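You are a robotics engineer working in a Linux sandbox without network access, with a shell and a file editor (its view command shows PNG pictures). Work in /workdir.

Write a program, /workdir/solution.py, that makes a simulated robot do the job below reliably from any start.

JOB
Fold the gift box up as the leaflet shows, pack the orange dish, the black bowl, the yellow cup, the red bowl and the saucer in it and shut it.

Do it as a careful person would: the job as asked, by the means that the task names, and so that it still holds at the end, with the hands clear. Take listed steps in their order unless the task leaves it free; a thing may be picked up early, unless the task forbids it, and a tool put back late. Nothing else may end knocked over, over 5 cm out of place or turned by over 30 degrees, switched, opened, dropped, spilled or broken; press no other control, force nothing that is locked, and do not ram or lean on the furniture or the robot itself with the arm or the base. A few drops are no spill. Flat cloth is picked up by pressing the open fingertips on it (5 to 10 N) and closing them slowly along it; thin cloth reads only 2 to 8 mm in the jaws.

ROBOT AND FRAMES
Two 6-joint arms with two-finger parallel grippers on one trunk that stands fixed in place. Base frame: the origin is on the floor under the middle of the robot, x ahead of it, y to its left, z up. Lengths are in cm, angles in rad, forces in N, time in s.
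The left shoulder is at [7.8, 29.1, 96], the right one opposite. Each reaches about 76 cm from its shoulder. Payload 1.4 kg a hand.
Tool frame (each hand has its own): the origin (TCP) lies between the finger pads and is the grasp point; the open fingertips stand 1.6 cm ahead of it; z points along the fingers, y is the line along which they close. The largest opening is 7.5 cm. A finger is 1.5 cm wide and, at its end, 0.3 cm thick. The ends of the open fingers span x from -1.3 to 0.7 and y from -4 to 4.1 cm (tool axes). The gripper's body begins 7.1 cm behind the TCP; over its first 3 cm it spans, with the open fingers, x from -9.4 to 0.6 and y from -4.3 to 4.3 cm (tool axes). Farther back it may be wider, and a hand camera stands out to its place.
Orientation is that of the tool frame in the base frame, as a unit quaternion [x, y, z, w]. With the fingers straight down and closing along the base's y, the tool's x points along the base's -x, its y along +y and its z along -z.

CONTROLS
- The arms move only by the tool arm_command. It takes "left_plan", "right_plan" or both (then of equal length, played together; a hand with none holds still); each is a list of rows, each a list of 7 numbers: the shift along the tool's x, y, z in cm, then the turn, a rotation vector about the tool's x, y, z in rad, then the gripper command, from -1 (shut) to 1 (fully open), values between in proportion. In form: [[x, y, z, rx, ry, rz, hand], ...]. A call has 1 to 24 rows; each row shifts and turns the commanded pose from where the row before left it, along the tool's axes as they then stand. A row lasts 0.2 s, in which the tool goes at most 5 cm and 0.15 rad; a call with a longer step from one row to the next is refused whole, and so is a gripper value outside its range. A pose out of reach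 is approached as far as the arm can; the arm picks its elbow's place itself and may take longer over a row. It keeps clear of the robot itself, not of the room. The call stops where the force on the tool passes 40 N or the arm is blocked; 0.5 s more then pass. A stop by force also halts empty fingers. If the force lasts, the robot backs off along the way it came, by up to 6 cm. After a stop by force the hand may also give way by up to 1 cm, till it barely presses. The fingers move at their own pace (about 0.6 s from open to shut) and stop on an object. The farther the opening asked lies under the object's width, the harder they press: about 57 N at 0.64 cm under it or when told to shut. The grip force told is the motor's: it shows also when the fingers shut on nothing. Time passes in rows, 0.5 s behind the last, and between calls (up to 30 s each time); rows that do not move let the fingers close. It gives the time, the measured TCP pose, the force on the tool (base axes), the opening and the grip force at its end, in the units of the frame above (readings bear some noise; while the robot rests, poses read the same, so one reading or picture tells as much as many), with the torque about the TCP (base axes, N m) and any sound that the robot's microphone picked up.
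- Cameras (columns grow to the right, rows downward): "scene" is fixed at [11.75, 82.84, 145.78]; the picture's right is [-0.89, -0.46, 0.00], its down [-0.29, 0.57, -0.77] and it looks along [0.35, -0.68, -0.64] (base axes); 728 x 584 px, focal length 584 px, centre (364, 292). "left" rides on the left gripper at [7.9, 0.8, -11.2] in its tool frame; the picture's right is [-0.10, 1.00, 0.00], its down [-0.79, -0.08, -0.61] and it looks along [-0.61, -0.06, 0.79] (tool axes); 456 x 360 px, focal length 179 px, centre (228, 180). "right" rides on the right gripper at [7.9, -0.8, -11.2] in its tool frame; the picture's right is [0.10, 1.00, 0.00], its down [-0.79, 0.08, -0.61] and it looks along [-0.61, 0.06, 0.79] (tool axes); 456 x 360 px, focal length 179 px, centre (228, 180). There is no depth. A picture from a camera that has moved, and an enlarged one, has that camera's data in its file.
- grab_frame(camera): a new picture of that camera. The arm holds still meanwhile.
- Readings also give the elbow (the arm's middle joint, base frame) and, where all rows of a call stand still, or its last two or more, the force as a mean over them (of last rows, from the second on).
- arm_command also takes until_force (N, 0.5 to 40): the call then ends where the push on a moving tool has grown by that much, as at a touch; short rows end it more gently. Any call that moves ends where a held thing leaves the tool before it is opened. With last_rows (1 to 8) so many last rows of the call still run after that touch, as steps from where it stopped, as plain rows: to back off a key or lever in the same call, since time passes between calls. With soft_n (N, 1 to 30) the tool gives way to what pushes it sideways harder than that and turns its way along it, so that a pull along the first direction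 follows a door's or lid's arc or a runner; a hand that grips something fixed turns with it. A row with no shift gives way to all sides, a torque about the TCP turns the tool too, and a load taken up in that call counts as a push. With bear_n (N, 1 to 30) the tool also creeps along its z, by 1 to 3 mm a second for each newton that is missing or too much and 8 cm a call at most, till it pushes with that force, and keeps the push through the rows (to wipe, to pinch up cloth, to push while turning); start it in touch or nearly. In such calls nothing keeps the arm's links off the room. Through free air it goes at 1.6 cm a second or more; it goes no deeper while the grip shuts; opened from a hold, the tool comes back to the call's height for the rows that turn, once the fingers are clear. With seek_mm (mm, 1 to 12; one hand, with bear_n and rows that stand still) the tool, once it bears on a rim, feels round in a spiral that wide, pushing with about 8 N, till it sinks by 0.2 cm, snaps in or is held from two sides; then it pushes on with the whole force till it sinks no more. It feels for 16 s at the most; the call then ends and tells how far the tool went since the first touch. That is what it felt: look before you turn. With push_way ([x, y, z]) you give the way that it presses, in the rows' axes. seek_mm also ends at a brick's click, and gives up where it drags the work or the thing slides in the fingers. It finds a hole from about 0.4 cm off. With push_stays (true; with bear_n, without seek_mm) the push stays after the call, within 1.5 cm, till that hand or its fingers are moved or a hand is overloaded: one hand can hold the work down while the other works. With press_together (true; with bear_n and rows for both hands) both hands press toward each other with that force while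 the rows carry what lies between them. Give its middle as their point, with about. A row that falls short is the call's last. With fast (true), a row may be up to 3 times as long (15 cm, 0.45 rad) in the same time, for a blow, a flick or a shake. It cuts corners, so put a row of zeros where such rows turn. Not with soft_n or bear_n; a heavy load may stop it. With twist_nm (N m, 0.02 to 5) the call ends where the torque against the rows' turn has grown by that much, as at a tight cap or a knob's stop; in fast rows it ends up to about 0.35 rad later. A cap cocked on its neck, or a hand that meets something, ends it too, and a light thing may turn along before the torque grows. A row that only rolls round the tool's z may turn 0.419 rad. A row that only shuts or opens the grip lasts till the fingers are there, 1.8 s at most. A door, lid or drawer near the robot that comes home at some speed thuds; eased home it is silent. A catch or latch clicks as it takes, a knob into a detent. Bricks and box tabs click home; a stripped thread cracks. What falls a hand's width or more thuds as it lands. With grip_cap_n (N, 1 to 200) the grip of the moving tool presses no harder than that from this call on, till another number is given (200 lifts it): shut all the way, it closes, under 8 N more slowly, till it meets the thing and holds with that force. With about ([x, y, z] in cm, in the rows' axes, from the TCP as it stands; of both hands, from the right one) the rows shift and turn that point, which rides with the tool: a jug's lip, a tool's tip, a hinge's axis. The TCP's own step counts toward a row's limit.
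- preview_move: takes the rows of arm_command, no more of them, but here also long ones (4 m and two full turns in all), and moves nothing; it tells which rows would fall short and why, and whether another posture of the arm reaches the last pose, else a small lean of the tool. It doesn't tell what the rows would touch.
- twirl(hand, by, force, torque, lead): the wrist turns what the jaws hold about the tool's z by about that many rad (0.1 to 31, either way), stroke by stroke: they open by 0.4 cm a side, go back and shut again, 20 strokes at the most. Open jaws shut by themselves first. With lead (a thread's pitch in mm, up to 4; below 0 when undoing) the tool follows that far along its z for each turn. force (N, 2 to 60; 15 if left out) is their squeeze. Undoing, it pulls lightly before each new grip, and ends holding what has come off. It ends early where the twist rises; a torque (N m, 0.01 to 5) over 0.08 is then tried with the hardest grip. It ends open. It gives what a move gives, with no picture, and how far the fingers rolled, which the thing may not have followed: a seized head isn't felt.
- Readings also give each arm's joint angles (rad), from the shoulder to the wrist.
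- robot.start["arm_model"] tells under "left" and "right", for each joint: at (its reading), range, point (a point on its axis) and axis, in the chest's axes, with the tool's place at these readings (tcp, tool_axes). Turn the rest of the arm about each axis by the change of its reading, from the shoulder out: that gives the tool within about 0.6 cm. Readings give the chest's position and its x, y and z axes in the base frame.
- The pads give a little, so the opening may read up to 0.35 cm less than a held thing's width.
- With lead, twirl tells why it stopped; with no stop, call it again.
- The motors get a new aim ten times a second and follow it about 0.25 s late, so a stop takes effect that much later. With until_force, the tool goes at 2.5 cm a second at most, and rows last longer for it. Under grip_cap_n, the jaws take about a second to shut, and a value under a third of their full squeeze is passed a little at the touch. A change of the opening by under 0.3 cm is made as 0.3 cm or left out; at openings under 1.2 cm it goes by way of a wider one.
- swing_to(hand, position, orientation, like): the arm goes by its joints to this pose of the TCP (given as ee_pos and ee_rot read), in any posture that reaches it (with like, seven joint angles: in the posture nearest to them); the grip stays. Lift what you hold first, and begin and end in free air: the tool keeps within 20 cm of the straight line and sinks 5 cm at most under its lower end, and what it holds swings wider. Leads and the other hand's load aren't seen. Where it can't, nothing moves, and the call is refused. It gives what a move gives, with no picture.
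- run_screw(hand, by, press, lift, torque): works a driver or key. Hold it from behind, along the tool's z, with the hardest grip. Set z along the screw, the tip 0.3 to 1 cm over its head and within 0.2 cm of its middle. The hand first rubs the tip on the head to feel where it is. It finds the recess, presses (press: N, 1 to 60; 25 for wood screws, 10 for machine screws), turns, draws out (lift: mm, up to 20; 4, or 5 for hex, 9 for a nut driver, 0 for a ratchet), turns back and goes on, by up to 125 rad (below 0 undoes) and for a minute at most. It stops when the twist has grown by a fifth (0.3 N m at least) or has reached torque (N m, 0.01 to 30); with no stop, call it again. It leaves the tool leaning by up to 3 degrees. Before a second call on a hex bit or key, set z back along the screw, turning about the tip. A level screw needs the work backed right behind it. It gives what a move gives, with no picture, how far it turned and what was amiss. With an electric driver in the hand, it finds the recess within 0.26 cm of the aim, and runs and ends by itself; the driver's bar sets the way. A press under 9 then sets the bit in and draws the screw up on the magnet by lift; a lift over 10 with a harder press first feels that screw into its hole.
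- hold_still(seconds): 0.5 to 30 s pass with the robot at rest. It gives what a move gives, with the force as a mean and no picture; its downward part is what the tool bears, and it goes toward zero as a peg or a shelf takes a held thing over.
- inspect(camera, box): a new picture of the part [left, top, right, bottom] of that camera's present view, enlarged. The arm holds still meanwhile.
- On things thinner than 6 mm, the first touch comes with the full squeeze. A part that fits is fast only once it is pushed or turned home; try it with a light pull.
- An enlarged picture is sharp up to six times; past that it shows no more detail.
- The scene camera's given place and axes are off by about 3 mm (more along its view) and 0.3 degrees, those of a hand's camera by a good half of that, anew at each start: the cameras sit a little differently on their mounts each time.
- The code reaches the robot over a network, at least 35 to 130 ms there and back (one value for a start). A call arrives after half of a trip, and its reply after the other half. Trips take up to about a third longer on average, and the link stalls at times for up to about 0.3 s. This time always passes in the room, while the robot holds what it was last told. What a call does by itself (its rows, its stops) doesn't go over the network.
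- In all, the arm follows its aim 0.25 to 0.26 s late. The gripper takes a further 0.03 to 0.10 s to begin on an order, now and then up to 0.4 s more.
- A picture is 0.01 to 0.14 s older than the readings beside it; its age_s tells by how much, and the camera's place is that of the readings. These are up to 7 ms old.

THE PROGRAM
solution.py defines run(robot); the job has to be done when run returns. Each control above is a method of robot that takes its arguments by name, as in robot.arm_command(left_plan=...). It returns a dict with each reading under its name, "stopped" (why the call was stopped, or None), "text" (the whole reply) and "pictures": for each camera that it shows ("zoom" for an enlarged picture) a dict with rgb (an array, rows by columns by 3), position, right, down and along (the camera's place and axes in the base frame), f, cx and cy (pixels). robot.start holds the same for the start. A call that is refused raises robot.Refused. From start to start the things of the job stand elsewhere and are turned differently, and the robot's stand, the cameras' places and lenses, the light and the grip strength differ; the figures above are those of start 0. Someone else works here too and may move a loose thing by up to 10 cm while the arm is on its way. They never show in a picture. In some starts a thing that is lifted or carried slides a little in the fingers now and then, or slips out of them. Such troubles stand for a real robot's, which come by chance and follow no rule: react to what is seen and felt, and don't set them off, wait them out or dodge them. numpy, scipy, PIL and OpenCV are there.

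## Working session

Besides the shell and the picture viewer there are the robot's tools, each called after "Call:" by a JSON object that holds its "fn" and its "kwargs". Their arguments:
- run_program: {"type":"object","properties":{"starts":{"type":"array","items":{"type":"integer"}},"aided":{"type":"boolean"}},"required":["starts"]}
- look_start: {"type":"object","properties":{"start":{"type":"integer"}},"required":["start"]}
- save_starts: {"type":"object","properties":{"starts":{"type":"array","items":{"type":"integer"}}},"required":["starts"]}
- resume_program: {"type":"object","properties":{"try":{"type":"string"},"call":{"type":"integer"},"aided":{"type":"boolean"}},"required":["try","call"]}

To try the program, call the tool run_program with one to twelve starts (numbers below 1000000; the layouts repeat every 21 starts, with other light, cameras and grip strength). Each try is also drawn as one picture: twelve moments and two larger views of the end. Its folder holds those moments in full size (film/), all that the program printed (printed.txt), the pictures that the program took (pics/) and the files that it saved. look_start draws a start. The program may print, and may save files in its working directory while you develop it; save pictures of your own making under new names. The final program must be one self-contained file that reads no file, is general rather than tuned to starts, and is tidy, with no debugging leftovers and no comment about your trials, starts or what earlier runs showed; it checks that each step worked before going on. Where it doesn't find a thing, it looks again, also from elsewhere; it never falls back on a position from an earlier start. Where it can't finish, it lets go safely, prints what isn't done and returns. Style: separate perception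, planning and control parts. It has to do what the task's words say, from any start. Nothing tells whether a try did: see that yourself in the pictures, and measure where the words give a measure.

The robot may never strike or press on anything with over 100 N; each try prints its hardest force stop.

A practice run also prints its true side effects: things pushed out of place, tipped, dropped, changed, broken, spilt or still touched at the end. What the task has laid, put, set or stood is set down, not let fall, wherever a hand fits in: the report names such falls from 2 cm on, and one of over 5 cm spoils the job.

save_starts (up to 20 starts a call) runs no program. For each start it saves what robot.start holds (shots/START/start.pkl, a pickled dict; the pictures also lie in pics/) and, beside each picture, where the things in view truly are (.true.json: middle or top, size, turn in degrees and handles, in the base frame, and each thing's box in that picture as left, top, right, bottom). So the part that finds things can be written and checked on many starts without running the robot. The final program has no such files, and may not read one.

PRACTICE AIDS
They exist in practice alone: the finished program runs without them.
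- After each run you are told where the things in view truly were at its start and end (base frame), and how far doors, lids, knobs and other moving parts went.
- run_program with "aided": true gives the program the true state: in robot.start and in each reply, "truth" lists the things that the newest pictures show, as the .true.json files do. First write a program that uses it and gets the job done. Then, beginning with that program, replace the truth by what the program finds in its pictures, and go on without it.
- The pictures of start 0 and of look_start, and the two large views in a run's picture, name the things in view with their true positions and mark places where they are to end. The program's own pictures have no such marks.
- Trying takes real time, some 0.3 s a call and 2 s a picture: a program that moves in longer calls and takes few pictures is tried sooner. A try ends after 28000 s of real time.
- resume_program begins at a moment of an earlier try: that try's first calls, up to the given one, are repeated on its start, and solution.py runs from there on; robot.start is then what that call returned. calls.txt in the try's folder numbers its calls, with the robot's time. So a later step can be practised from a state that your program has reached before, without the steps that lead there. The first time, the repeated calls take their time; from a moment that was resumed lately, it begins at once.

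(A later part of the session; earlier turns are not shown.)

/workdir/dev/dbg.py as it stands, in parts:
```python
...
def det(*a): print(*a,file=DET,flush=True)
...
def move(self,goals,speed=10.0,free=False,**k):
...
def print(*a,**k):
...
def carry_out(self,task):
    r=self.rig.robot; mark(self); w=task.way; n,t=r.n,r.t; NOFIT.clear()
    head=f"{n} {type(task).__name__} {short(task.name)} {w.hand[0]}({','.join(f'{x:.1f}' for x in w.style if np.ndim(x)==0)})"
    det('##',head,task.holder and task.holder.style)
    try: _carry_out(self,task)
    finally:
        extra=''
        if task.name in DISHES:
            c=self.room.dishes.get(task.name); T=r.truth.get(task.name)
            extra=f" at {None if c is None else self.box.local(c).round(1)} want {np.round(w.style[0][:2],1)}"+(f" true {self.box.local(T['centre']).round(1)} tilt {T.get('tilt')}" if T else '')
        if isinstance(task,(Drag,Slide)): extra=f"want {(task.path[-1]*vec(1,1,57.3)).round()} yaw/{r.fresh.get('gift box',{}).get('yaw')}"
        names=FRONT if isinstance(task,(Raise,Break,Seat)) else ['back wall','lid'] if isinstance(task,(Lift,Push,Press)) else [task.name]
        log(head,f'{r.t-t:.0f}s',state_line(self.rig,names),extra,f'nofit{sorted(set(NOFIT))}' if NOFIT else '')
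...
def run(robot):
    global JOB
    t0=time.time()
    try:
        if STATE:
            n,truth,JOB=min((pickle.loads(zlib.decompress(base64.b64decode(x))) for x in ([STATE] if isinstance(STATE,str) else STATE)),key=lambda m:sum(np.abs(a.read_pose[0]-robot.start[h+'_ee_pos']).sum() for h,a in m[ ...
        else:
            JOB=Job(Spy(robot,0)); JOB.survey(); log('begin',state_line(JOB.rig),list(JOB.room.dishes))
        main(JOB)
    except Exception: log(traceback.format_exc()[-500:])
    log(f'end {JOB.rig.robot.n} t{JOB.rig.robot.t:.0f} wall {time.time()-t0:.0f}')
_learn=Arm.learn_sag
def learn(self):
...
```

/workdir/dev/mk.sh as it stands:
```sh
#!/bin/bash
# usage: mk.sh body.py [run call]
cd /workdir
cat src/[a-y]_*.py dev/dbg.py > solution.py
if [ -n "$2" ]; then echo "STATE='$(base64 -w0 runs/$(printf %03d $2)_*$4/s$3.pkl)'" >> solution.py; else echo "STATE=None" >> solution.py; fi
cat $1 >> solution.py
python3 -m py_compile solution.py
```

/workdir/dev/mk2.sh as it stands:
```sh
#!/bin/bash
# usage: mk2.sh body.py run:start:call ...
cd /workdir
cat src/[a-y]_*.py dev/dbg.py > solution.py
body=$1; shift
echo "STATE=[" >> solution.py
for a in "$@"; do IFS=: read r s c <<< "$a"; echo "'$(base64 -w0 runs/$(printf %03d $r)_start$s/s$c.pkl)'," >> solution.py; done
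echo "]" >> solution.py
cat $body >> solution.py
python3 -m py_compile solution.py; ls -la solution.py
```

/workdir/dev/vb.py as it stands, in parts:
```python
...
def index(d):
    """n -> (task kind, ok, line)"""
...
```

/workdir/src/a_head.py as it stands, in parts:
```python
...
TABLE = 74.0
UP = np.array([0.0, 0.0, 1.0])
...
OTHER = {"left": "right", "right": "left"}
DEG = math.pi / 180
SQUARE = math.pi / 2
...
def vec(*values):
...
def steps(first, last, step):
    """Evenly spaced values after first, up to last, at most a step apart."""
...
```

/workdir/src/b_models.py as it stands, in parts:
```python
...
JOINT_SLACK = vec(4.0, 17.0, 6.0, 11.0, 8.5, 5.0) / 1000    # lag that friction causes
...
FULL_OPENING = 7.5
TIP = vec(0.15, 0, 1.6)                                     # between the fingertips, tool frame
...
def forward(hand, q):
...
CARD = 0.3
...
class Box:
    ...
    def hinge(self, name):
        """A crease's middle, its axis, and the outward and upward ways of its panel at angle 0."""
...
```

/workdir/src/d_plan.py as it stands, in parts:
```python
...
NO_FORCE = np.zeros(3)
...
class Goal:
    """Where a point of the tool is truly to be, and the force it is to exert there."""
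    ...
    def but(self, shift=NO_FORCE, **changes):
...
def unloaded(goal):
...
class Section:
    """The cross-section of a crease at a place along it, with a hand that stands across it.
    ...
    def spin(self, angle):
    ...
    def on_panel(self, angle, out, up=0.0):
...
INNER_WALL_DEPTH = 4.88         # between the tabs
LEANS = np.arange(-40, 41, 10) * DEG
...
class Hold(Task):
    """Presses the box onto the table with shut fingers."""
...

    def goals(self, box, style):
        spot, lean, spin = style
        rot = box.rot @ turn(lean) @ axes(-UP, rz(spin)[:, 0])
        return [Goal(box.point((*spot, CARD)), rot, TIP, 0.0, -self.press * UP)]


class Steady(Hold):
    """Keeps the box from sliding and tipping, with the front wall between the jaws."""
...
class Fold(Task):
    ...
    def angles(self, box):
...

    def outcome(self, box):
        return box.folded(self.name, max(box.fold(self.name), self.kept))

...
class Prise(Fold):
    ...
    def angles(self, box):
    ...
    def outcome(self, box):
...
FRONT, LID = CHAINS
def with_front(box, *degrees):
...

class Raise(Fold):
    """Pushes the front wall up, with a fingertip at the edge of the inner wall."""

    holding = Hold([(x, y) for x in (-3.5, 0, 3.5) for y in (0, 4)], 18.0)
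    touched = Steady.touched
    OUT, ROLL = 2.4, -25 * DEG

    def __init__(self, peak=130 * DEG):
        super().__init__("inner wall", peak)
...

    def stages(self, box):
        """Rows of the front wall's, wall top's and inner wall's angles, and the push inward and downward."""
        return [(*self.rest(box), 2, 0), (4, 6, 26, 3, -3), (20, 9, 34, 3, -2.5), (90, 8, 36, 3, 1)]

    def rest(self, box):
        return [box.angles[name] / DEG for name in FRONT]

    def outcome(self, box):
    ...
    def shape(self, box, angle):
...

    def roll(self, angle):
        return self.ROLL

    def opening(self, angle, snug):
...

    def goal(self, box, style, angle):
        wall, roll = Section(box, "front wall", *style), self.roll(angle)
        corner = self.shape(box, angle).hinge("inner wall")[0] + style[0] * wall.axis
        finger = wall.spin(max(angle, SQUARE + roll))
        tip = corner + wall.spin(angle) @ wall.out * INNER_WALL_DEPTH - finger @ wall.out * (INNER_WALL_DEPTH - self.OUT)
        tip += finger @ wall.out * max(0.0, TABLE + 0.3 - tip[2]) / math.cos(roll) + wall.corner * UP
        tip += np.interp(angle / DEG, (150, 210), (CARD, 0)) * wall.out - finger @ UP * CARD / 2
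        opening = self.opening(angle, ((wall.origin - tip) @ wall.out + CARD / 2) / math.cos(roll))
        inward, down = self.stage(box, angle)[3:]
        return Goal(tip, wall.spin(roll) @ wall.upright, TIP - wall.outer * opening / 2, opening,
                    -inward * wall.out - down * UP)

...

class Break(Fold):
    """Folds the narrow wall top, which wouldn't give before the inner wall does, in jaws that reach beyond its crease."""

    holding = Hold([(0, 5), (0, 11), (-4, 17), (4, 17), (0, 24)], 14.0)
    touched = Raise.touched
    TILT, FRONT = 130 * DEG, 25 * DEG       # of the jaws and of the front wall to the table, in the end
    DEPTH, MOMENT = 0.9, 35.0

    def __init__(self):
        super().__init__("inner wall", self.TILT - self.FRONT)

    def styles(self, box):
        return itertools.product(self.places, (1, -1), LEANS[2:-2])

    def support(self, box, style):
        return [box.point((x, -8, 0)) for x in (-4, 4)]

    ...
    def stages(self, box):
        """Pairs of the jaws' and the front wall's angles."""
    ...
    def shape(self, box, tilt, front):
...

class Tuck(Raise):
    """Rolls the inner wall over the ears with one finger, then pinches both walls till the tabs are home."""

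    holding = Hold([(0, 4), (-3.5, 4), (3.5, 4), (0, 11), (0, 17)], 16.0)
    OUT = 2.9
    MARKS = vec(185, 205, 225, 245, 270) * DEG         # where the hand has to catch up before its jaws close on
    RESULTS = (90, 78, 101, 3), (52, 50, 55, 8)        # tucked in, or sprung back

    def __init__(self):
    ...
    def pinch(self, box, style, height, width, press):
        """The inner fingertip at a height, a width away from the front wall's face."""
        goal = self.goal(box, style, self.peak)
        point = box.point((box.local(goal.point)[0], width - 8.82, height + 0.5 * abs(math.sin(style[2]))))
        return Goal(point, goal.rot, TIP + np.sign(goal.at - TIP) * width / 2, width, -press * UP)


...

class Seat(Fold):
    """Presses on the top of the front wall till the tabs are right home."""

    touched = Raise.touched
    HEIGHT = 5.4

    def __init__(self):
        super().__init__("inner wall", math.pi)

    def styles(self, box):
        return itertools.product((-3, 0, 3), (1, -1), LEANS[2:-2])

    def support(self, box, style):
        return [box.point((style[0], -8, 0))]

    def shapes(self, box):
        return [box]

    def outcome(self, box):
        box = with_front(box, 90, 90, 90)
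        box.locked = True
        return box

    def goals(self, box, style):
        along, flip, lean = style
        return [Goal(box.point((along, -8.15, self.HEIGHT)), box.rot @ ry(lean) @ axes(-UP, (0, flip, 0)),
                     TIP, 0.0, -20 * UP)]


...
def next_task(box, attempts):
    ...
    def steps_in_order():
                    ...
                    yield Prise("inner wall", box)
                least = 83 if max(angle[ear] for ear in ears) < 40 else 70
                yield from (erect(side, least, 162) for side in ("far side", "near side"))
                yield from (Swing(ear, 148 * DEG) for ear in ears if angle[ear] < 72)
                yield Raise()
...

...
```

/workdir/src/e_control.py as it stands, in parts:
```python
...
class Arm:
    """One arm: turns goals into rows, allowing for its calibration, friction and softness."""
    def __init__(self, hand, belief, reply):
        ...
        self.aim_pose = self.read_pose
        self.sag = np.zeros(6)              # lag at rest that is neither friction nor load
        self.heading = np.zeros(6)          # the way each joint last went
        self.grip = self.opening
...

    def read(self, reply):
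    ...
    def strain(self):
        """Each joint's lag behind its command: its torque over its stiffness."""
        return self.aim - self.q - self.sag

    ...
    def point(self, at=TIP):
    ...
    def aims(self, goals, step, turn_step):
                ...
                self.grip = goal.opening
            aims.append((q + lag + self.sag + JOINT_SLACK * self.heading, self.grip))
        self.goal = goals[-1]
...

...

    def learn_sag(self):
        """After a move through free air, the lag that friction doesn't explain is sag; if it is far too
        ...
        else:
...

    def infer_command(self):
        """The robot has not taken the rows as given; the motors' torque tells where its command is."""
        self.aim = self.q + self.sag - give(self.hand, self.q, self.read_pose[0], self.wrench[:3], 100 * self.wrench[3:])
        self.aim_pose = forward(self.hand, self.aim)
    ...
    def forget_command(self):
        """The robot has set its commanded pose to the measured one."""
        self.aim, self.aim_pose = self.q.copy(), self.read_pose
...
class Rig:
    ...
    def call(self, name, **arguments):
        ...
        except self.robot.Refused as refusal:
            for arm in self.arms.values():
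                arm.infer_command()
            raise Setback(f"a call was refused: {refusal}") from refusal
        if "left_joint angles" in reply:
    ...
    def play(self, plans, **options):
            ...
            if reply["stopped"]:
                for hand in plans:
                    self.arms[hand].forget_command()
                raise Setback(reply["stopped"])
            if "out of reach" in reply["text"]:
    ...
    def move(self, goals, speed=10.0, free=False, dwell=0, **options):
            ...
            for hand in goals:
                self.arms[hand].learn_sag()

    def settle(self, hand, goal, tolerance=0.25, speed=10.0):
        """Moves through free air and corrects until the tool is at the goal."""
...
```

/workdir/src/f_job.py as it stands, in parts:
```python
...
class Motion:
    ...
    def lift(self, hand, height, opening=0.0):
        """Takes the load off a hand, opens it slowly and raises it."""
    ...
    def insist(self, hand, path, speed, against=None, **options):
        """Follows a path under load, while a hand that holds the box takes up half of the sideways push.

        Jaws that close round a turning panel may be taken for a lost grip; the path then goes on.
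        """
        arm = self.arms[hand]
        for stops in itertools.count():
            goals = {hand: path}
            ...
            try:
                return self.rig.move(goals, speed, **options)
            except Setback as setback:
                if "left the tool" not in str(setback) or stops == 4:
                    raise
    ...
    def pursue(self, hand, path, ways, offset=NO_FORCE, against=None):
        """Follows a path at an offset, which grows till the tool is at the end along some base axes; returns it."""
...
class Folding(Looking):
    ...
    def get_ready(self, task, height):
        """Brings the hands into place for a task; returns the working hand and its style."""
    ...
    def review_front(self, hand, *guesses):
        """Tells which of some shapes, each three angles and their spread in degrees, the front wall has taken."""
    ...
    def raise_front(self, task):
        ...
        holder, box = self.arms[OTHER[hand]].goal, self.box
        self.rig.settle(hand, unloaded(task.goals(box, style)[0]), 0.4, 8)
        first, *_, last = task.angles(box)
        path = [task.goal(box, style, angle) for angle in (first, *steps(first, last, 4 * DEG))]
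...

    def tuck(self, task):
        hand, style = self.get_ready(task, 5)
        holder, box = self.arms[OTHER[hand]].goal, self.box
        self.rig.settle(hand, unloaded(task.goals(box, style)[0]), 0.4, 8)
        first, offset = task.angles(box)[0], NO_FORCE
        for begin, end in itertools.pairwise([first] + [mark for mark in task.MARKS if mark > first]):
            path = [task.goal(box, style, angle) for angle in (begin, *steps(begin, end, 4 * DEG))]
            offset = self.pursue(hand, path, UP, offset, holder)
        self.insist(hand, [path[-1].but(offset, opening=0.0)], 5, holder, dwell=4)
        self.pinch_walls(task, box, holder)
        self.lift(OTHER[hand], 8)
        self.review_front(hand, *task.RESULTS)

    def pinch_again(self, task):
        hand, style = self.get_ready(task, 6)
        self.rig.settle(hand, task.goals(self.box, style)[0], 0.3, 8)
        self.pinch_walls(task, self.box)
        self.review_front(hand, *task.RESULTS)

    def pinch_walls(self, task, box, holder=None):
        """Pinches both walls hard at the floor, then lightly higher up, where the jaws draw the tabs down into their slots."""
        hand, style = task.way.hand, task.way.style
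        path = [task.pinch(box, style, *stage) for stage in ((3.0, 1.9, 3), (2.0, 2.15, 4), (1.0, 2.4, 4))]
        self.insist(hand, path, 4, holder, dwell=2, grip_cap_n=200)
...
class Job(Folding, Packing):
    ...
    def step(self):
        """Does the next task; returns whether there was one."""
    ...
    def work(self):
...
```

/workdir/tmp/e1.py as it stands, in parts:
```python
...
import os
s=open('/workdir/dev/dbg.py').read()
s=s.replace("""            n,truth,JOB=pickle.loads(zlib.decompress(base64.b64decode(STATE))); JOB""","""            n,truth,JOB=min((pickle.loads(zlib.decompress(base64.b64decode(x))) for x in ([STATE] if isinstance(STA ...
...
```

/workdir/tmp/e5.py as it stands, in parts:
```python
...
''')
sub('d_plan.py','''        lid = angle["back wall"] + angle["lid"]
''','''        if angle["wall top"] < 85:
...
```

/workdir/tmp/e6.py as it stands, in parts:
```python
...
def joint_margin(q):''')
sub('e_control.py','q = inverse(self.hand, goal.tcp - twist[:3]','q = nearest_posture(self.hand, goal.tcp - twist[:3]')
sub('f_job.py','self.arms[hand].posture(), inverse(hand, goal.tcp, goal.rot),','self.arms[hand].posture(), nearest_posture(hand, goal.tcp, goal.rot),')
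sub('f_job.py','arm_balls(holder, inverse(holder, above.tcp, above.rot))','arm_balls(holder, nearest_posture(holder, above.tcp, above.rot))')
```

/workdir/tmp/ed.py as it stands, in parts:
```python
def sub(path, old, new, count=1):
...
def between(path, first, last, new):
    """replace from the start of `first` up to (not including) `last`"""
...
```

```bash
cd /workdir/tmp; cat > e30.py <<'EOF'
from ed import *
f='e_control.py'
sub(f,'        self.sag = np.zeros(6)              # lag at rest that is neither friction nor load\n','')
sub(f,'return self.aim - self.q - self.sag','return self.aim - self.q')
sub(f,'q + lag + self.sag + JOINT_SLACK','q + lag + JOINT_SLACK')
between(f,'    def learn_sag(self):','    def infer_command','''    def note_free(self):
        """After a move through free air, only friction keeps the joints from their command."""
        self.aim = self.q + JOINT_SLACK * self.heading
        self.aim_pose = forward(self.hand, self.aim)

''')
sub(f,'self.aim = self.q + self.sag - give','self.aim = self.q - give')
sub(f,'self.arms[hand].learn_sag()','self.arms[hand].note_free()')
sub(f,'''                for hand in plans:
                    self.arms[hand].forget_command()
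''','''                for arm in self.arms.values():
                    arm.forget_command()
''')
sub(f,'"""The robot has set its commanded pose to the measured one."""','"""At a stop of either arm, the robot sets its commanded poses to the measured ones."""')
f='f_job.py'
sub(f,'''        Jaws that close round a turning panel may be taken for a lost grip; the path then goes on.
        """
        arm = self.arms[hand]
''','''        Jaws that close round a turning panel may be taken for a lost grip; the other hand, which
        that stop unloads, then presses anew, and the path goes on.
        """
        arm, pressing = self.arms[hand], self.arms[OTHER[hand]].goal
''')
sub(f,'''            try:
                return self.rig.move(goals, speed, **options)
''','''            try:
                if stops and pressing.force.any():
                    self.rig.move({OTHER[hand]: [pressing]}, 5)
                return self.rig.move(goals, speed, **options)
''')
between(f,'    def tuck(self, task):','    def pinch_again','''    def tuck(self, task):
        hand, style = self.get_ready(task, 5)
        arm, holder, box = self.arms[hand], self.arms[OTHER[hand]].goal, self.box

        def stroke(begin, end):
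            return [task.goal(box, style, stage) for stage in (begin, *steps(begin, end, 0.15))]

        self.rig.settle(hand, unloaded(task.goals(box, style)[0]), 0.4, 8)
        self.pursue(hand, stroke(0, task.MARKS[0]), vec(1, 1, 0), against=holder)
        offset, wary = NO_FORCE, self.planner.attempts[str(task)] < 3
        for begin, end in itertools.pairwise(task.MARKS):
            if wary and begin == task.PAST_EARS and (arm.point(arm.goal.at) - arm.goal.point + offset)[2] > 1:
                print(f"{task}: it has landed on an ear")
                self.lift(hand, 8, FULL_OPENING)
                break
            offset = self.pursue(hand, stroke(begin, end), UP, offset, holder)
        else:
            self.insist(hand, [task.goal(box, style, end).but(offset, opening=0.0)], 5, holder, dwell=4)
            self.pinch_walls(task, box, holder)
        self.lift(OTHER[hand], 8)
        self.review_front(hand, *task.RESULTS)

''')
sub(f,'(arm.point(arm.goal.at) - arm.goal.point + offset)[2] > 1:','height_over(begin) > 1:')
sub(f,'''        self.rig.settle(hand, unloaded(task.goals(box, style)[0]), 0.4, 8)
        self.pursue(hand, stroke(0,''','''        def height_over(stage):
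            goal = task.goal(box, style, stage)
            return (arm.point(goal.at) - goal.point)[2]

        self.rig.settle(hand, unloaded(task.goals(box, style)[0]), 0.4, 8)
        self.pursue(hand, stroke(0,''')
f='d_plan.py'
between(f,'class Raise(Fold):','    def stages(self, box):\n        """Rows of','''class Roll(Fold):
    """Works on the three panels that are rolled into the front wall."""

    touched = Steady.touched

    def __init__(self, peak=math.pi):
        super().__init__("inner wall", peak)

    def styles(self, box):
        return itertools.product(self.places, (1, -1), LEANS[2:-2])

    def support(self, box, style):
        return [box.point((x, -8, 0)) for x in (-4, 4)]

    def rest(self, box):
        return [box.angles[name] / DEG for name in FRONT]


class Raise(Roll):
    """Pushes the front wall up, with a fingertip at the edge of the inner wall."""

    holding = Hold([(x, y) for x in (-3.5, 0, 3.5) for y in (0, 4)], 18.0)
    OUT, ROLL = 2.4, -25 * DEG

    def __init__(self):
        super().__init__(130 * DEG)

''')
sub(f,'''(90, 8, 36, 3, 1)]

    def rest(self, box):
        return [box.angles[name] / DEG for name in FRONT]
''','''(90, 8, 36, 3, 1)]
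''')
between(f,'''    def roll(self, angle):
        return self.ROLL
''','''    def goals(self, box, style):
        first, *others = [self.goal(box, style, angle) for angle in self.angles(box)]
        return [first.but(box.rot''','''    def goal(self, box, style, angle):
        wall = Section(box, "front wall", *style)
        corner = self.shape(box, angle).hinge("inner wall")[0] + style[0] * wall.axis
        finger = wall.spin(max(angle, SQUARE + self.ROLL))
        tip = corner + wall.spin(angle) @ wall.out * INNER_WALL_DEPTH - finger @ wall.out * (INNER_WALL_DEPTH - self.OUT)
        tip += finger @ wall.out * max(0.0, TABLE + 0.3 - tip[2]) / math.cos(self.ROLL) + wall.corner * UP
        tip += CARD * wall.out - finger @ UP * CARD / 2
        inward, down = self.stage(box, angle)[3:]
        return Goal(tip, wall.spin(self.ROLL) @ wall.upright, TIP, 0.0, -inward * wall.out - down * UP)

''')
sub(f,'class Break(Fold):','class Break(Roll):')
between(f,'''    touched = Raise.touched
    TILT''','''    def outcome(self, box):
        return with_front(box, 32''','''    TILT, FRONT = 130 * DEG, 25 * DEG       # of the jaws and of the front wall to the table, in the end
    DEPTH, MOMENT = 0.9, 35.0

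''')
between(f,'class Tuck(Raise):','    def outcome(self, box):\n        return with_front(box, 90, 74','''class Tuck(Roll):
    """Rolls the inner wall over the ears, then pinches both walls till the tabs are home.

    The outer finger brings the front wall nearly upright before the inner one presses the inner
    wall down, which would otherwise drag the ears along and land on them.
    """

    holding = Hold([(0, 4), (-3.5, 4), (3.5, 4), (0, 11), (0, 17)], 16.0)
    OUT = 2.9
    MARKS, PAST_EARS = (3, 5, 5.5, 6, 7), 6            # stages at which the hand has to catch up
    RESULTS = (90, 78, 101, 3), (52, 50, 55, 8)        # tucked in, or sprung back

    def stage(self, box, stage):
        """The three panels' angles, the hand's roll, the outer finger's gap and its share of the
        load, and the push inward and downward."""
        front, top, inner = self.rest(box)
        rows = np.array([(front, top, inner, -35, 2.5, 0, 1, 0),
                         (max(55, front + 3), top + 10, inner + 7, -48, 1.5, 0, 2, 0.7),
                         (max(60, front + 3), top + 12, inner + 8, -48, 0, 0.5, 3, 1),
                         (75, top + 4, inner + 3, -46, 0, 1, 4, 1),
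                         (76, 68, 27 + inner / 2, -28, 0.3, 0.2, 1, 5),
                         (79, 64, 58, -18, 0.3, 0, 0.5, 8),
                         (88, 76, 70, -8, 0.1, 0, 1, 8),
                         (90, 85, 95, 0, 0, 0, 0, 7)])
        return [np.interp(stage, range(len(rows)), column) for column in rows.T]

    def shapes(self, box):
        return [with_front(box, *self.stage(box, stage)[:3]) for stage in (0, 2, 3, 5, 7)]

    def goal(self, box, style, stage):
        front, top, inner, roll, gap, share, inward, down = self.stage(box, stage)
        wall, crease = Section(box, "front wall", *style), Section(with_front(box, front, top, inner), "inner wall", *style)
        tip = crease.on_panel(crease.rest, self.OUT, -CARD / 2) + wall.corner * UP
        rot, face = wall.spin(roll * DEG) @ wall.upright, -wall.spin(front * DEG) @ wall.up
        width = min(((wall.origin - tip) @ face + CARD / 2) / (rot @ wall.outer @ face) + gap, FULL_OPENING)
        return Goal(tip + share * width * rot @ wall.outer, rot, TIP + (share - 0.5) * width * wall.outer, width,
                    -inward * wall.out - down * UP)

    def goals(self, box, style):
        first, *others = [self.goal(box, style, stage) for stage in (0, 2, 3, 5, 7)]
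        return [first.but(box.rot @ vec(0, -1.5, 0))] + others

''')
sub(f,'goal = self.goal(box, style, self.peak)\n        point = box.point((box.local','goal = self.goal(box, style, self.MARKS[-1])\n        point = box.point((box.local')
sub(f,'''class Seat(Fold):
    """Presses on the top of the front wall till the tabs are right home."""

    touched = Raise.touched
    HEIGHT = 5.4

    def __init__(self):
        super().__init__("inner wall", math.pi)
''','''class Seat(Roll):
    """Presses on the top of the front wall till the tabs are right home."""

    HEIGHT = 5.4
''')
sub(f,'for ear in ears if angle[ear] < 72)','for ear in ears\n                            if angle[ear] < 84 - 3 * attempts[f"swing the {ear}"])')
s=open('/workdir/dev/dbg.py').read()
i=s.index('_learn=Arm.learn_sag')
s=s[:i]+'''_learn=Arm.note_free
def learn(self):
    lag=self.aim-self.q-JOINT_SLACK*self.heading
    if abs(lag).max()>0.025: det(f'  {JOB.rig.robot.n} RESYNC',self.hand[0],(lag*1000).round())
    _learn(self)
Arm.note_free=learn
'''
s=s.replace('isinstance(task,(Raise,Break,Seat))','isinstance(task,Roll)')
s=s.replace("JOB.rig.robot.truth=truth\n","JOB.rig.robot.truth=truth\n            for a in JOB.arms.values():\n                if hasattr(a,'sag'): a.aim=a.aim-a.sag; a.aim_pose=forward(a.hand,a.aim); del a.sag\n")
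open('/workdir/dev/dbg.py','w').write(s)
EOF
python3 e30.py; cd ..; grep -n "sag\b" src/*.py; grep -n "Raise\b\|\.peak" src/d_plan2.py; cat tmp/p1.py; cat tmp/pk.py | head -20
```

```text
src/c_see.py:277:    An arm's part holds joint offsets (6), a shift (3), sag under its own weight (3), give under
exec(open('dev/off.py').read())
rooms=pickle.load(open('tmp/rooms.pkl','rb'))
def sim(n,verbose):
    room,box=rooms[n]; box=Box(*box.place); pl=Planner(room); t0=time.time(); out=[]
    for i in range(70):
        t1=time.time()
        try: task=pl.plan(box)
        except Failed as e: out.append(f'FAILED {e}'); break
        if task is None: break
        w=task.way; c=pl.rate(w,box.place[None],np.arange(1))[1]
        if verbose: print(i,task,w.hand,[np.round(x,2).tolist() for x in w.style],round(float(w.cost),2),c.round(2),task.holder and (np.round(task.holder.style[0],1).tolist(),round(float(task.holder.cost),2)),f'{time.time()-t1:.1f}s',flush=True)
        pl.note(task)
        if isinstance(task,(Drag,Slide)): box=box.placed(*task.path[-1]); out.append(f'[{box.x:.0f},{box.y:.0f},{D(box.yaw):.0f}]')
        elif isinstance(task,Pack): box=box.copy(); box.contents[task.name]=w.style[0]; del room.dishes[task.name]; out.append(f'{task.name[0]}{c[0]:.1f}')
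        elif isinstance(task,(Park,Draw)): room.dishes[task.name]=box.point(w.style[0]); out.append(f'{type(task).__name__} {task.name[:3]}{room.dishes[task.name][:2].round()}')
        else: box=task.outcome(box); out.append(f'{type(task).__name__[:2]}{c[0]:.1f}')
    print(n,rooms[n][1].place[:2].round(),' '.join(out),f'{time.time()-t0:.0f}s',flush=True)
for n in sys.argv[2:]: sim(int(n),sys.argv[1]=='v')
WATCH=FRONT+['near side','far side','near front ear','far front ear'] if isinstance(FRONT,list) else list(FRONT)+['near side','far side','near front ear','far front ear']
def pk(job,tag,hand,names=None):
    f={}; names=names or WATCH
    for c in(hand,'scene',OTHER[hand]):
        if not all(tname(n) in f for n in names if 'side' not in n): job.rig.call('grab_frame',camera=c); f.update(job.rig.robot.fresh)
    a=job.arms[hand]; b=job.box; p=b.local(a.point(a.goal.at)); g=b.local(a.goal.point); F=b.rot.T@a.load(a.goal.at); t=f.get('gift box',{})
    c=b.local(vec(*t['centre'])) if t else vec(0,0,0)
    log(f"   {job.rig.robot.n} {tag}",' '.join(f"{short(n)}{f[tname(n)]['now']:.0f}" for n in names if tname(n) in f),f"tilt{t.get('tilt')} c{c[0]:.1f},{c[1]:.1f},{c[2]:.1f} y{p[1]:.1f}/{g[1]:.1f} z{p[2]:.1f}/{g[2]:.1f} o{a.opening:.2f} S{a.squeeze:.0f} F{F[1]:.0f},{F[2]:.0f}")
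    return f
```

```bash
cd /workdir; cat > tmp/x17.py <<'EOF'
def main(job):
    for i in range(2):
        job.step()
EOF
dev/mk2.sh tmp/x17.py 80:35:369; cat dev/off.py | head; (OMP_NUM_THREADS=1 timeout 560 python3 tmp/p1.py q 0 2 5 8 10 12 14 18 > tmp/p1a.txt 2>&1 &) ; sleep 1
```

```text
-rw-r--r-- 1 agent agent 343504 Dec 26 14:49 solution.py
exec(open('/workdir/dev/lib.py').read())
RAD=math.radians
def st(b,**k):
    for n,v in k.items():
        for name in NAMES:
            if (''.join(w[0] for w in name.split()) if ' ' in name else name)==n: b=b.folded(name,RAD(v))
    return b
def sty(w): return w and (w.hand,[x if isinstance(x,str) else round(float(x),2) for x in w.style if np.ndim(x)==0],w.holder and (np.round(w.holder.style[0],1),np.degrees(w.holder.style[1]).round(),round(D(w.holder.style[2]))))
def fmap(pl,op,b,places):
    best={h:np.full(len(places.rows),-9.) for h in HANDS}
```

Call:
{"fn": "resume_program", "kwargs": {"try": "080_start35", "call": 369, "aided": true}}

```text
start 35: the program ran to its end; ended at 956 s after 41 calls; force stops 0; side effects: none; picture: runs/085_start35/film.png
truly, at the start (base frame, cm): gift box middle [48.1, -16.6, 74.1], turned -16.0 degrees; orange dish middle [37.0, -42.9, 74.9], turned 39.0 degrees; gift box inside top [48.1, -16.4, 74.3], turned -16.0 degrees; black bowl middle [43.7, -51.9, 75.0], turned 136.0 degrees; yellow cup middle [45.1, -41.3, 75.1], turned -38.0 degrees; red bowl middle [59.2, 31.5, 75.0], turned -141.0 degrees; saucer middle [36.8, 18.1, 74.8], turned -75.0 degrees; gift box left front ear middle [34.7, -24.5, 74.1], turned to -0.0 degrees (shut 90.0, open 0.0); gift box inner wall middle [43.5, -32.9, 74.1], turned to -0.0 degrees (shut 90.0, open 0.0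); gift box wall top middle [44.3, -30.2, 74.1], turned to -0.0 degrees (shut 90.0, open 0.0); gift box front wall middle [45.1, -27.4, 74.1], turned to -0.0 degrees (shut 90.0, open 0.0); gift box left back ear middle [40.7, -2.9, 74.1], turned to 0.0 degrees (shut 90.0, open 0.0); gift box left side middle [37.7, -13.7, 74.1], turned to -0.0 degrees (shut 90.0, open 0.0); gift box left lid wing middle [44.7, 7.5, 74.1], turned to 0.0 degrees (shut 90.0, open 0.0); gift box right front ear middle [55.4, -30.3, 74.1], turned to -0.0 degrees (shut 90.0, open 0.0); gift box back wall middle [51.1, -5.7, 74.1], turned to -0.0 degrees (shut 90.0, open 0.0)
truly, at the end (base frame, cm): gift box middle [37.3, -0.4, 74.2], turned 1.0 degrees; orange dish middle [37.0, -42.9, 74.9], turned 39.0 degrees; gift box inside top [37.3, -0.2, 74.3], turned 1.0 degrees; black bowl middle [43.7, -51.9, 75.0], turned 136.0 degrees; yellow cup middle [45.1, -41.3, 75.1], turned -38.0 degrees; red bowl middle [59.2, 31.5, 75.0], turned -141.0 degrees; saucer middle [44.8, 46.0, 74.8], turned 165.0 degrees; gift box wall top middle [37.4, -8.8, 79.3], turned to 89.8 degrees (shut 90.0, open 0.0); gift box inner wall middle [37.4, -8.4, 76.7], turned to 89.4 degrees (shut 90.0, open 0.0); gift box front wall middle [37.4, -9.1, 76.7], turned to 89.4 degrees (shut 90.0, open 0.0); gift box right front ear middle [42.7, -8.7, 76.7], turned to 89.6 degrees (shut 90.0, open 0.0); gift box left side middle [29.1, -0.5, 76.7], turned to 89.2 degrees (shut 90.0, open 0.0); gift box right side middle [45.5, -0.3, 76.7], turned to 89.2 degrees (shut 90.0, open 0.0); gift box left back ear middle [31.9, 8.1, 76.7], turned to 85.2 degrees (shut 90.0, open 0.0); gift box right back ear middle [42.6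, 8.2, 76.7], turned to 85.1 degrees (shut 90.0, open 0.0); gift box back wall middle [37.2, 10.8, 74.2], turned to -0.1 degrees (shut 90.0, open 0.0)
truly, parts that move: gift box left front ear turns from 90 (shut) to 0 (open) degrees: -0 at the start, -0 to 89.9 on the way, 89.6 at the end; gift box inner wall turns from 90 (shut) to 0 (open) degrees: -0 at the start, -0 to 109.2 on the way, 89.4 at the end; gift box wall top turns from 90 (shut) to 0 (open) degrees: -0 at the start, -0 to 96.7 on the way, 89.8 at the end; gift box front wall turns from 90 (shut) to 0 (open) degrees: -0 at the start, -0 to 90 on the way, 89.4 at the end; gift box left back ear turns from 90 (shut) to 0 (open) degrees: 0 at the start, 0 to 85.3 on the way, 85.2 at the end; gift box left side turns from 90 (shut) to 0 (open) degrees: -0 at the start, -0 to 89.2 on the way, 89.2 at the end; gift box left lid wing turns from 90 (shut) to 0 (open) degrees: 0 at the start, 0 to 0.3 on the way, 0.3 at the end; gift box right front ear turns from 90 (shut) to 0 (open) degrees: -0 at the start, -0 to 90.9 on the way, 89.6 at the end
```

```bash
cd /workdir; cat runs/085_start35/log.txt; grep -v RESYNC runs/085_start35/detail.txt | cut -c1-170 | head -50; cat tmp/p1a.txt
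```

```text
   397 TXT heard: click, click
369 Tuck iw r(0.0,1.0,0.0) 66s 37,-0,0(e0.3) fw 90/90 wt 81/82 iw 98/97  
400 Seat iw r(0.0,-1.0,0.0) 22s 37,-0,0(e0.1) fw 90/89 wt 90/90 iw 90/89  
end 410 t956 wall 125
## 369 Tuck iw r(0.0,1.0,0.0) ((0, 17), array([0., 0., 0.]), np.float64(3.141592653589793))
 371 look hand sh0.95/175/3 37,-0,0(e0.2) fw 32/33 wt 57±4 iw 15±3/12 ns 81 fs 76
   373 l at [ 0.1 17.1  0.3] goal [ 0.  17.   0.3] drot [ 0. -0.  0.] F [ -0.   0. -17.] o 0.0 40.1  3.6 0.04 W20
 375 look hand sh0.89/192/1 37,-0,0(e0.2) fw 33/33 wt 56±4/56 iw 15/12 ns 81 fs 76
   377 r at [-0.2 -9.6  4.1] goal [-0.  -9.9  4. ] drot [ 1. -0.  0.] F [-0.  3. -0.] o 4.21 0.9  1.5 0.03 W4
   377 l at [-0.  17.1  0.3] goal [-0.  17.   0.3] drot [0. 0. 0.] F [ -0.  -2. -16.] o 0.0 39.6  2.3 0.03 W13
   378 r at [-0.1 -6.   4.1] goal [ 0.  -6.3  4.7] drot [ 1. -0.  0.] F [ 0. -2. -5.] o 3.67 1.7  2.8 0.11 W6
   378 l at [ 0.1 17.2  0.3] goal [-0.  17.   0.3] drot [0. 0. 0.] F [ -0.  -0. -19.] o 0.0 40.0  3.6 0.03 W20
   379 r at [-0.1 -6.   4.3] goal [ 0.  -6.3  5.2] drot [ 0. -0.  0.] F [-0. -2. -3.] o 3.67 1.7  1.8 0.08 W5
   379 l at [ 0.  17.1  0.2] goal [-0.  17.   0.3] drot [0. 0. 0.] F [ -0.  -0. -17.] o 0.0 39.7  2.4 0.01 W15
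   380 r at [-0.2 -6.   4.3] goal [-0.  -6.2  4.8] drot [ 0. -0.  0.] F [ 0. -1. -3.] o 3.16 4.0  2.4 0.09 W6
   380 l at [ 0.  17.1  0.3] goal [-0.  17.   0.3] drot [0. 0. 0.] F [ -0.  -0. -17.] o 0.0 40.3  2.4 0.01 W14
   381 STOP row 6 (right hand): the held thing left the tool; t
   382 l at [ 0.1 17.   0.3] goal [-0.  17.   0.3] drot [ 0. -0.  0.] F [ -0.  -0. -17.] o 0.0 39.4  3.6 0.03 W20
   383 r at [-0.2 -6.3  2.9] goal [ 0.  -6.4  3.7] drot [-0. -0.  0.] F [ 0. -0. -3.] o 2.54 2.6  0.9 0.04 W4
   383 l at [ 0.  17.   0.3] goal [-0.  17.   0.3] drot [ 0. -0.  0.] F [  0.  -0. -15.] o 0.0 39.9  2.4 0.00 W16
   384 r at [-0.3 -7.3  2.7] goal [ 0.  -7.8  3.2] drot [ 2.  1. -0.] F [ 0. -1. -6.] o 1.76 51.6  1.9 0.09 W11
   384 l at [ 0.1 17.   0.3] goal [-0.  17.   0.3] drot [ 0.  0. -0.] F [ -0.  -0. -19.] o 0.0 39.8  3.4 0.04 W19
   385 r at [-0.3 -7.3  2.8] goal [ 0.  -7.8  3. ] drot [ 2.  1. -0.] F [ 0. -1. -8.] o 1.72 52.1  1.2 0.07 W4
   385 l at [ 0.  17.1  0.3] goal [-0.  17.   0.3] drot [ 0. -0. -0.] F [  0.   0. -14.] o 0.0 40.1  2.4 0.01 W15
   386 r at [-0.  -6.3  0.3] goal [ 0.  -6.4  1. ] drot [-0.  0. -0.] F [-0. -1. -2.] o 2.38 1.0  1.2 0.03 W3
   386 l at [ 0.  17.   0.3] goal [-0.  17.   0.3] drot [ 0. -0. -0.] F [ -0.   0. -16.] o 0.0 40.1  3.4 0.05 W19
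   387 r at [-0.1 -6.4  0.2] goal [ 0.  -6.4  1. ] drot [-0.  0. -0.] F [-0. -0. -2.] o 2.38 0.4  0.7 0.01 W6
   387 l at [ 0.  17.1  0.3] goal [-0.  17.   0.3] drot [ 0. -0.  0.] F [ -0.  -0. -16.] o 0.0 39.9  2.5 0.03 W15
   388 STOP row 7 (right hand): the held thing left the tool; t
   389 l at [ 0.1 17.1  0.3] goal [-0.  17.   0.3] drot [ 0. -0.  0.] F [ -0.  -0. -16.] o 0.0 39.8  3.6 0.04 W20
   390 STOP row 8 (right hand): the held thing left the tool; t
   391 l at [ 0.1 17.1  0.3] goal [-0.  17.   0.3] drot [ 0. -0.  0.] F [ -0.  -0. -15.] o 0.0 40.4  3.6 0.04 W20
   392 r at [ 0.1 -7.7  1. ] goal [-0.  -7.8  1. ] drot [ 0. -0.  0.] F [-0.  0. -1.] o 1.05 1.7  0.5 0.02 W4
   392 l at [ 0.1 17.1  0.3] goal [-0.  17.   0.3] drot [0. 0. 0.] F [ -0.  -0. -18.] o 0.0 39.9  3.4 0.04 W19
   393 r at [ 0.1 -7.7  1. ] goal [-0.  -7.8  1. ] drot [ 0. -0. -0.] F [-0. -0. -1.] o 0.86 41.4  0.5 0.02 W3
   394 r at [-0.1 -7.9  2.6] goal [-0.  -7.8  2.8] drot [-0.  0. -0.] F [ 0. -0.  1.] o 2.22 0.1  1.0 0.01 W2
   394 l at [ 0.1 17.1  0.3] goal [-0.  17.   0.3] drot [ 0. -0.  0.] F [  0.  -0. -14.] o 0.0 40.2  2.4 0.02 W15
   395 r at [ 0.1 -7.8  2.9] goal [-0.  -7.8  2.8] drot [ 0.  0. -0.] F [-0.  0. -2.] o 0.9 29.9  0.7 0.01 W1
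   395 l at [ 0.1 17.1  0.3] goal [-0.  17.   0.3] drot [ 0. -0. -0.] F [ -0.  -0. -16.] o 0.0 40.0  3.4 0.05 W18
   396 r at [ 0.1 -7.8  2.9] goal [-0.  -7.8  0.9] drot [ 0.  0. -0.] F [  0.   1. -19.] o 0.9 29.9  5.0 0.06 W23
   396 l at [ 0.1 17.1  0.3] goal [-0.  17.   0.3] drot [ 0. -0.  0.] F [  0.  -0. -15.] o 0.0 40.0  2.5 0.03 W14
   397 TXT heard: click, click
   397 r at [ 0.1 -8.1  2.5] goal [-0.  -7.8  2.8] drot [-0.  0.  0.] F [-0.  0.  1.] o 2.22 0.0  1.1 0.02 W2
   397 l at [ 0.1 17.   0.3] goal [-0.  17.   0.3] drot [0. 0. 0.] F [ -0.   0. -17.] o 0.0 39.8  3.4 0.04 W19
   398 r at [ 0.  -8.2  8.7] goal [-0.  -7.8  8.8] drot [-0.  0.  0.] F [-0.  1.  0.] o 2.61 0.1  0.9 0.02 W5
   398 l at [ 0.  17.1  0.2] goal [-0.  17.   0.3] drot [0. 0. 0.] F [ -0.  -0. -17.] o 0.0 39.6  2.4 0.01 W15
 400 look hand sh0.87/88/3 37,-0,0(e0.3) wt 81/82 iw 98/97
369 Tuck iw r(0.0,1.0,0.0) 66s 37,-0,0(e0.3) fw 90/90 wt 81/82 iw 98/97  
## 400 Seat iw r(0.0,-1.0,0.0) None
 404 look hand sh0.94/79/9 37,-0,0(e0.2) wt 81/82 iw 98/97
   408 r at [-0.3 -8.1  5.2] goal [ 0.  -8.2  5.4] drot [ 0.  1. -0.] F [  0.  -0. -24.] o 0.0 38.1  6.7 0.14 W26
 410 look hand sh0.96/89/0 37,-0,0(e0.1) 
400 Seat iw r(0.0,-1.0,0.0) 22s 37,-0,0(e0.1) fw 90/89 wt 90/90 iw 90/89  
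end 410 t956 wall 125
0 [51.  5.] Pr1.9 Be0.5 Pr1.1 [47,8,40] Pr1.0 Be0.1 Fl0.6 Fl0.8 Sw0.8 Park bla[ 47. -36.] [44,0,0] Sw0.5 Sw0.1 Sw0.5 Ra0.2 Br0.4 Tu0.0 Se0.0 [56,-8,30] Pr0.7 Be0.0 Fl0.9 Pr1.2 Be0.1 Fl0.7 [47,0,0] Pr0.8 Be0.1 Fl0.7 Li0.4 Pu0.0 o0.3 b0.3 y1.4 r0.4 s0.5 Sh0.1 56s
2 [40. -3.] Pr0.9 Be0.0 Pr1.0 Pr1.9 Be0.1 Fl0.6 Fl0.9 Sw0.2 Sw0.5 Sw0.1 Sw0.5 Ra0.0 Br0.4 Tu0.0 Se0.0 [47,-16,30] Pr0.4 Be0.0 Fl0.8 Pr0.8 Be0.0 Fl0.7 [38,-4,-10] Pr0.8 Be0.1 Fl0.7 Li0.3 Pu0.0 o0.1 b1.1 y0.0 r0.8 s0.5 Sh0.0 53s
5 [29. -4.] Park red[53. 56.] Park sau[63. 56.] [35,12,-20] Pr2.4 Be0.0 Pr0.0 Pr1.5 Be0.0 Fl0.6 Fl0.8 [35,4,0] Sw0.2 Sw0.5 Sw0.1 Sw0.5 Ra0.2 Br0.4 Tu0.0 Se0.0 [35,12,-10] Pr1.4 Be0.0 Fl1.8 Pr2.6 Be0.0 Fl1.0 Pr0.8 Be0.1 Fl0.8 Li0.0 Pu0.2 o0.3 b0.5 y0.5 r0.8 s2.1 Sh0.1 54s
```

```bash
cd /workdir; for d in runs/080_*; do echo $d $(tail -1 $d/log.txt); done; cat > tmp/full.py <<'EOF'
def main(job):
    orig=Job.step
    def step(self):
        if self.rig.robot.n>1050: raise SystemError
        return orig(self)
    Job.step=step
    job.work()
EOF
cp -r src src_bak8; dev/mk.sh tmp/full.py; cat tmp/p1a.txt | tail -n +4; du -sh runs; df -h . | tail -1
```

```text
runs/080_start19 end 733 t1664 wall 2622
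runs/080_start20 end 702 t1577 wall 2527
runs/080_start24 end 698 t1562 wall 2502
runs/080_start26 end 702 t1598 wall 2482
runs/080_start27 end 701 t1586 wall 2512
runs/080_start28 end 772 t1749 wall 2715
runs/080_start29 end 715 t1674 wall 2833
runs/080_start31 end 663 t1528 wall 2449
runs/080_start32 end 1200 t2996 wall 4720
runs/080_start35 end 986 t2410 wall 4126
runs/080_start38 end 731 t1591 wall 2466
runs/080_start39 end 721 t1651 wall 2760
6.1G	runs
/dev/vda        252G  7.9G   74G  10% /
```

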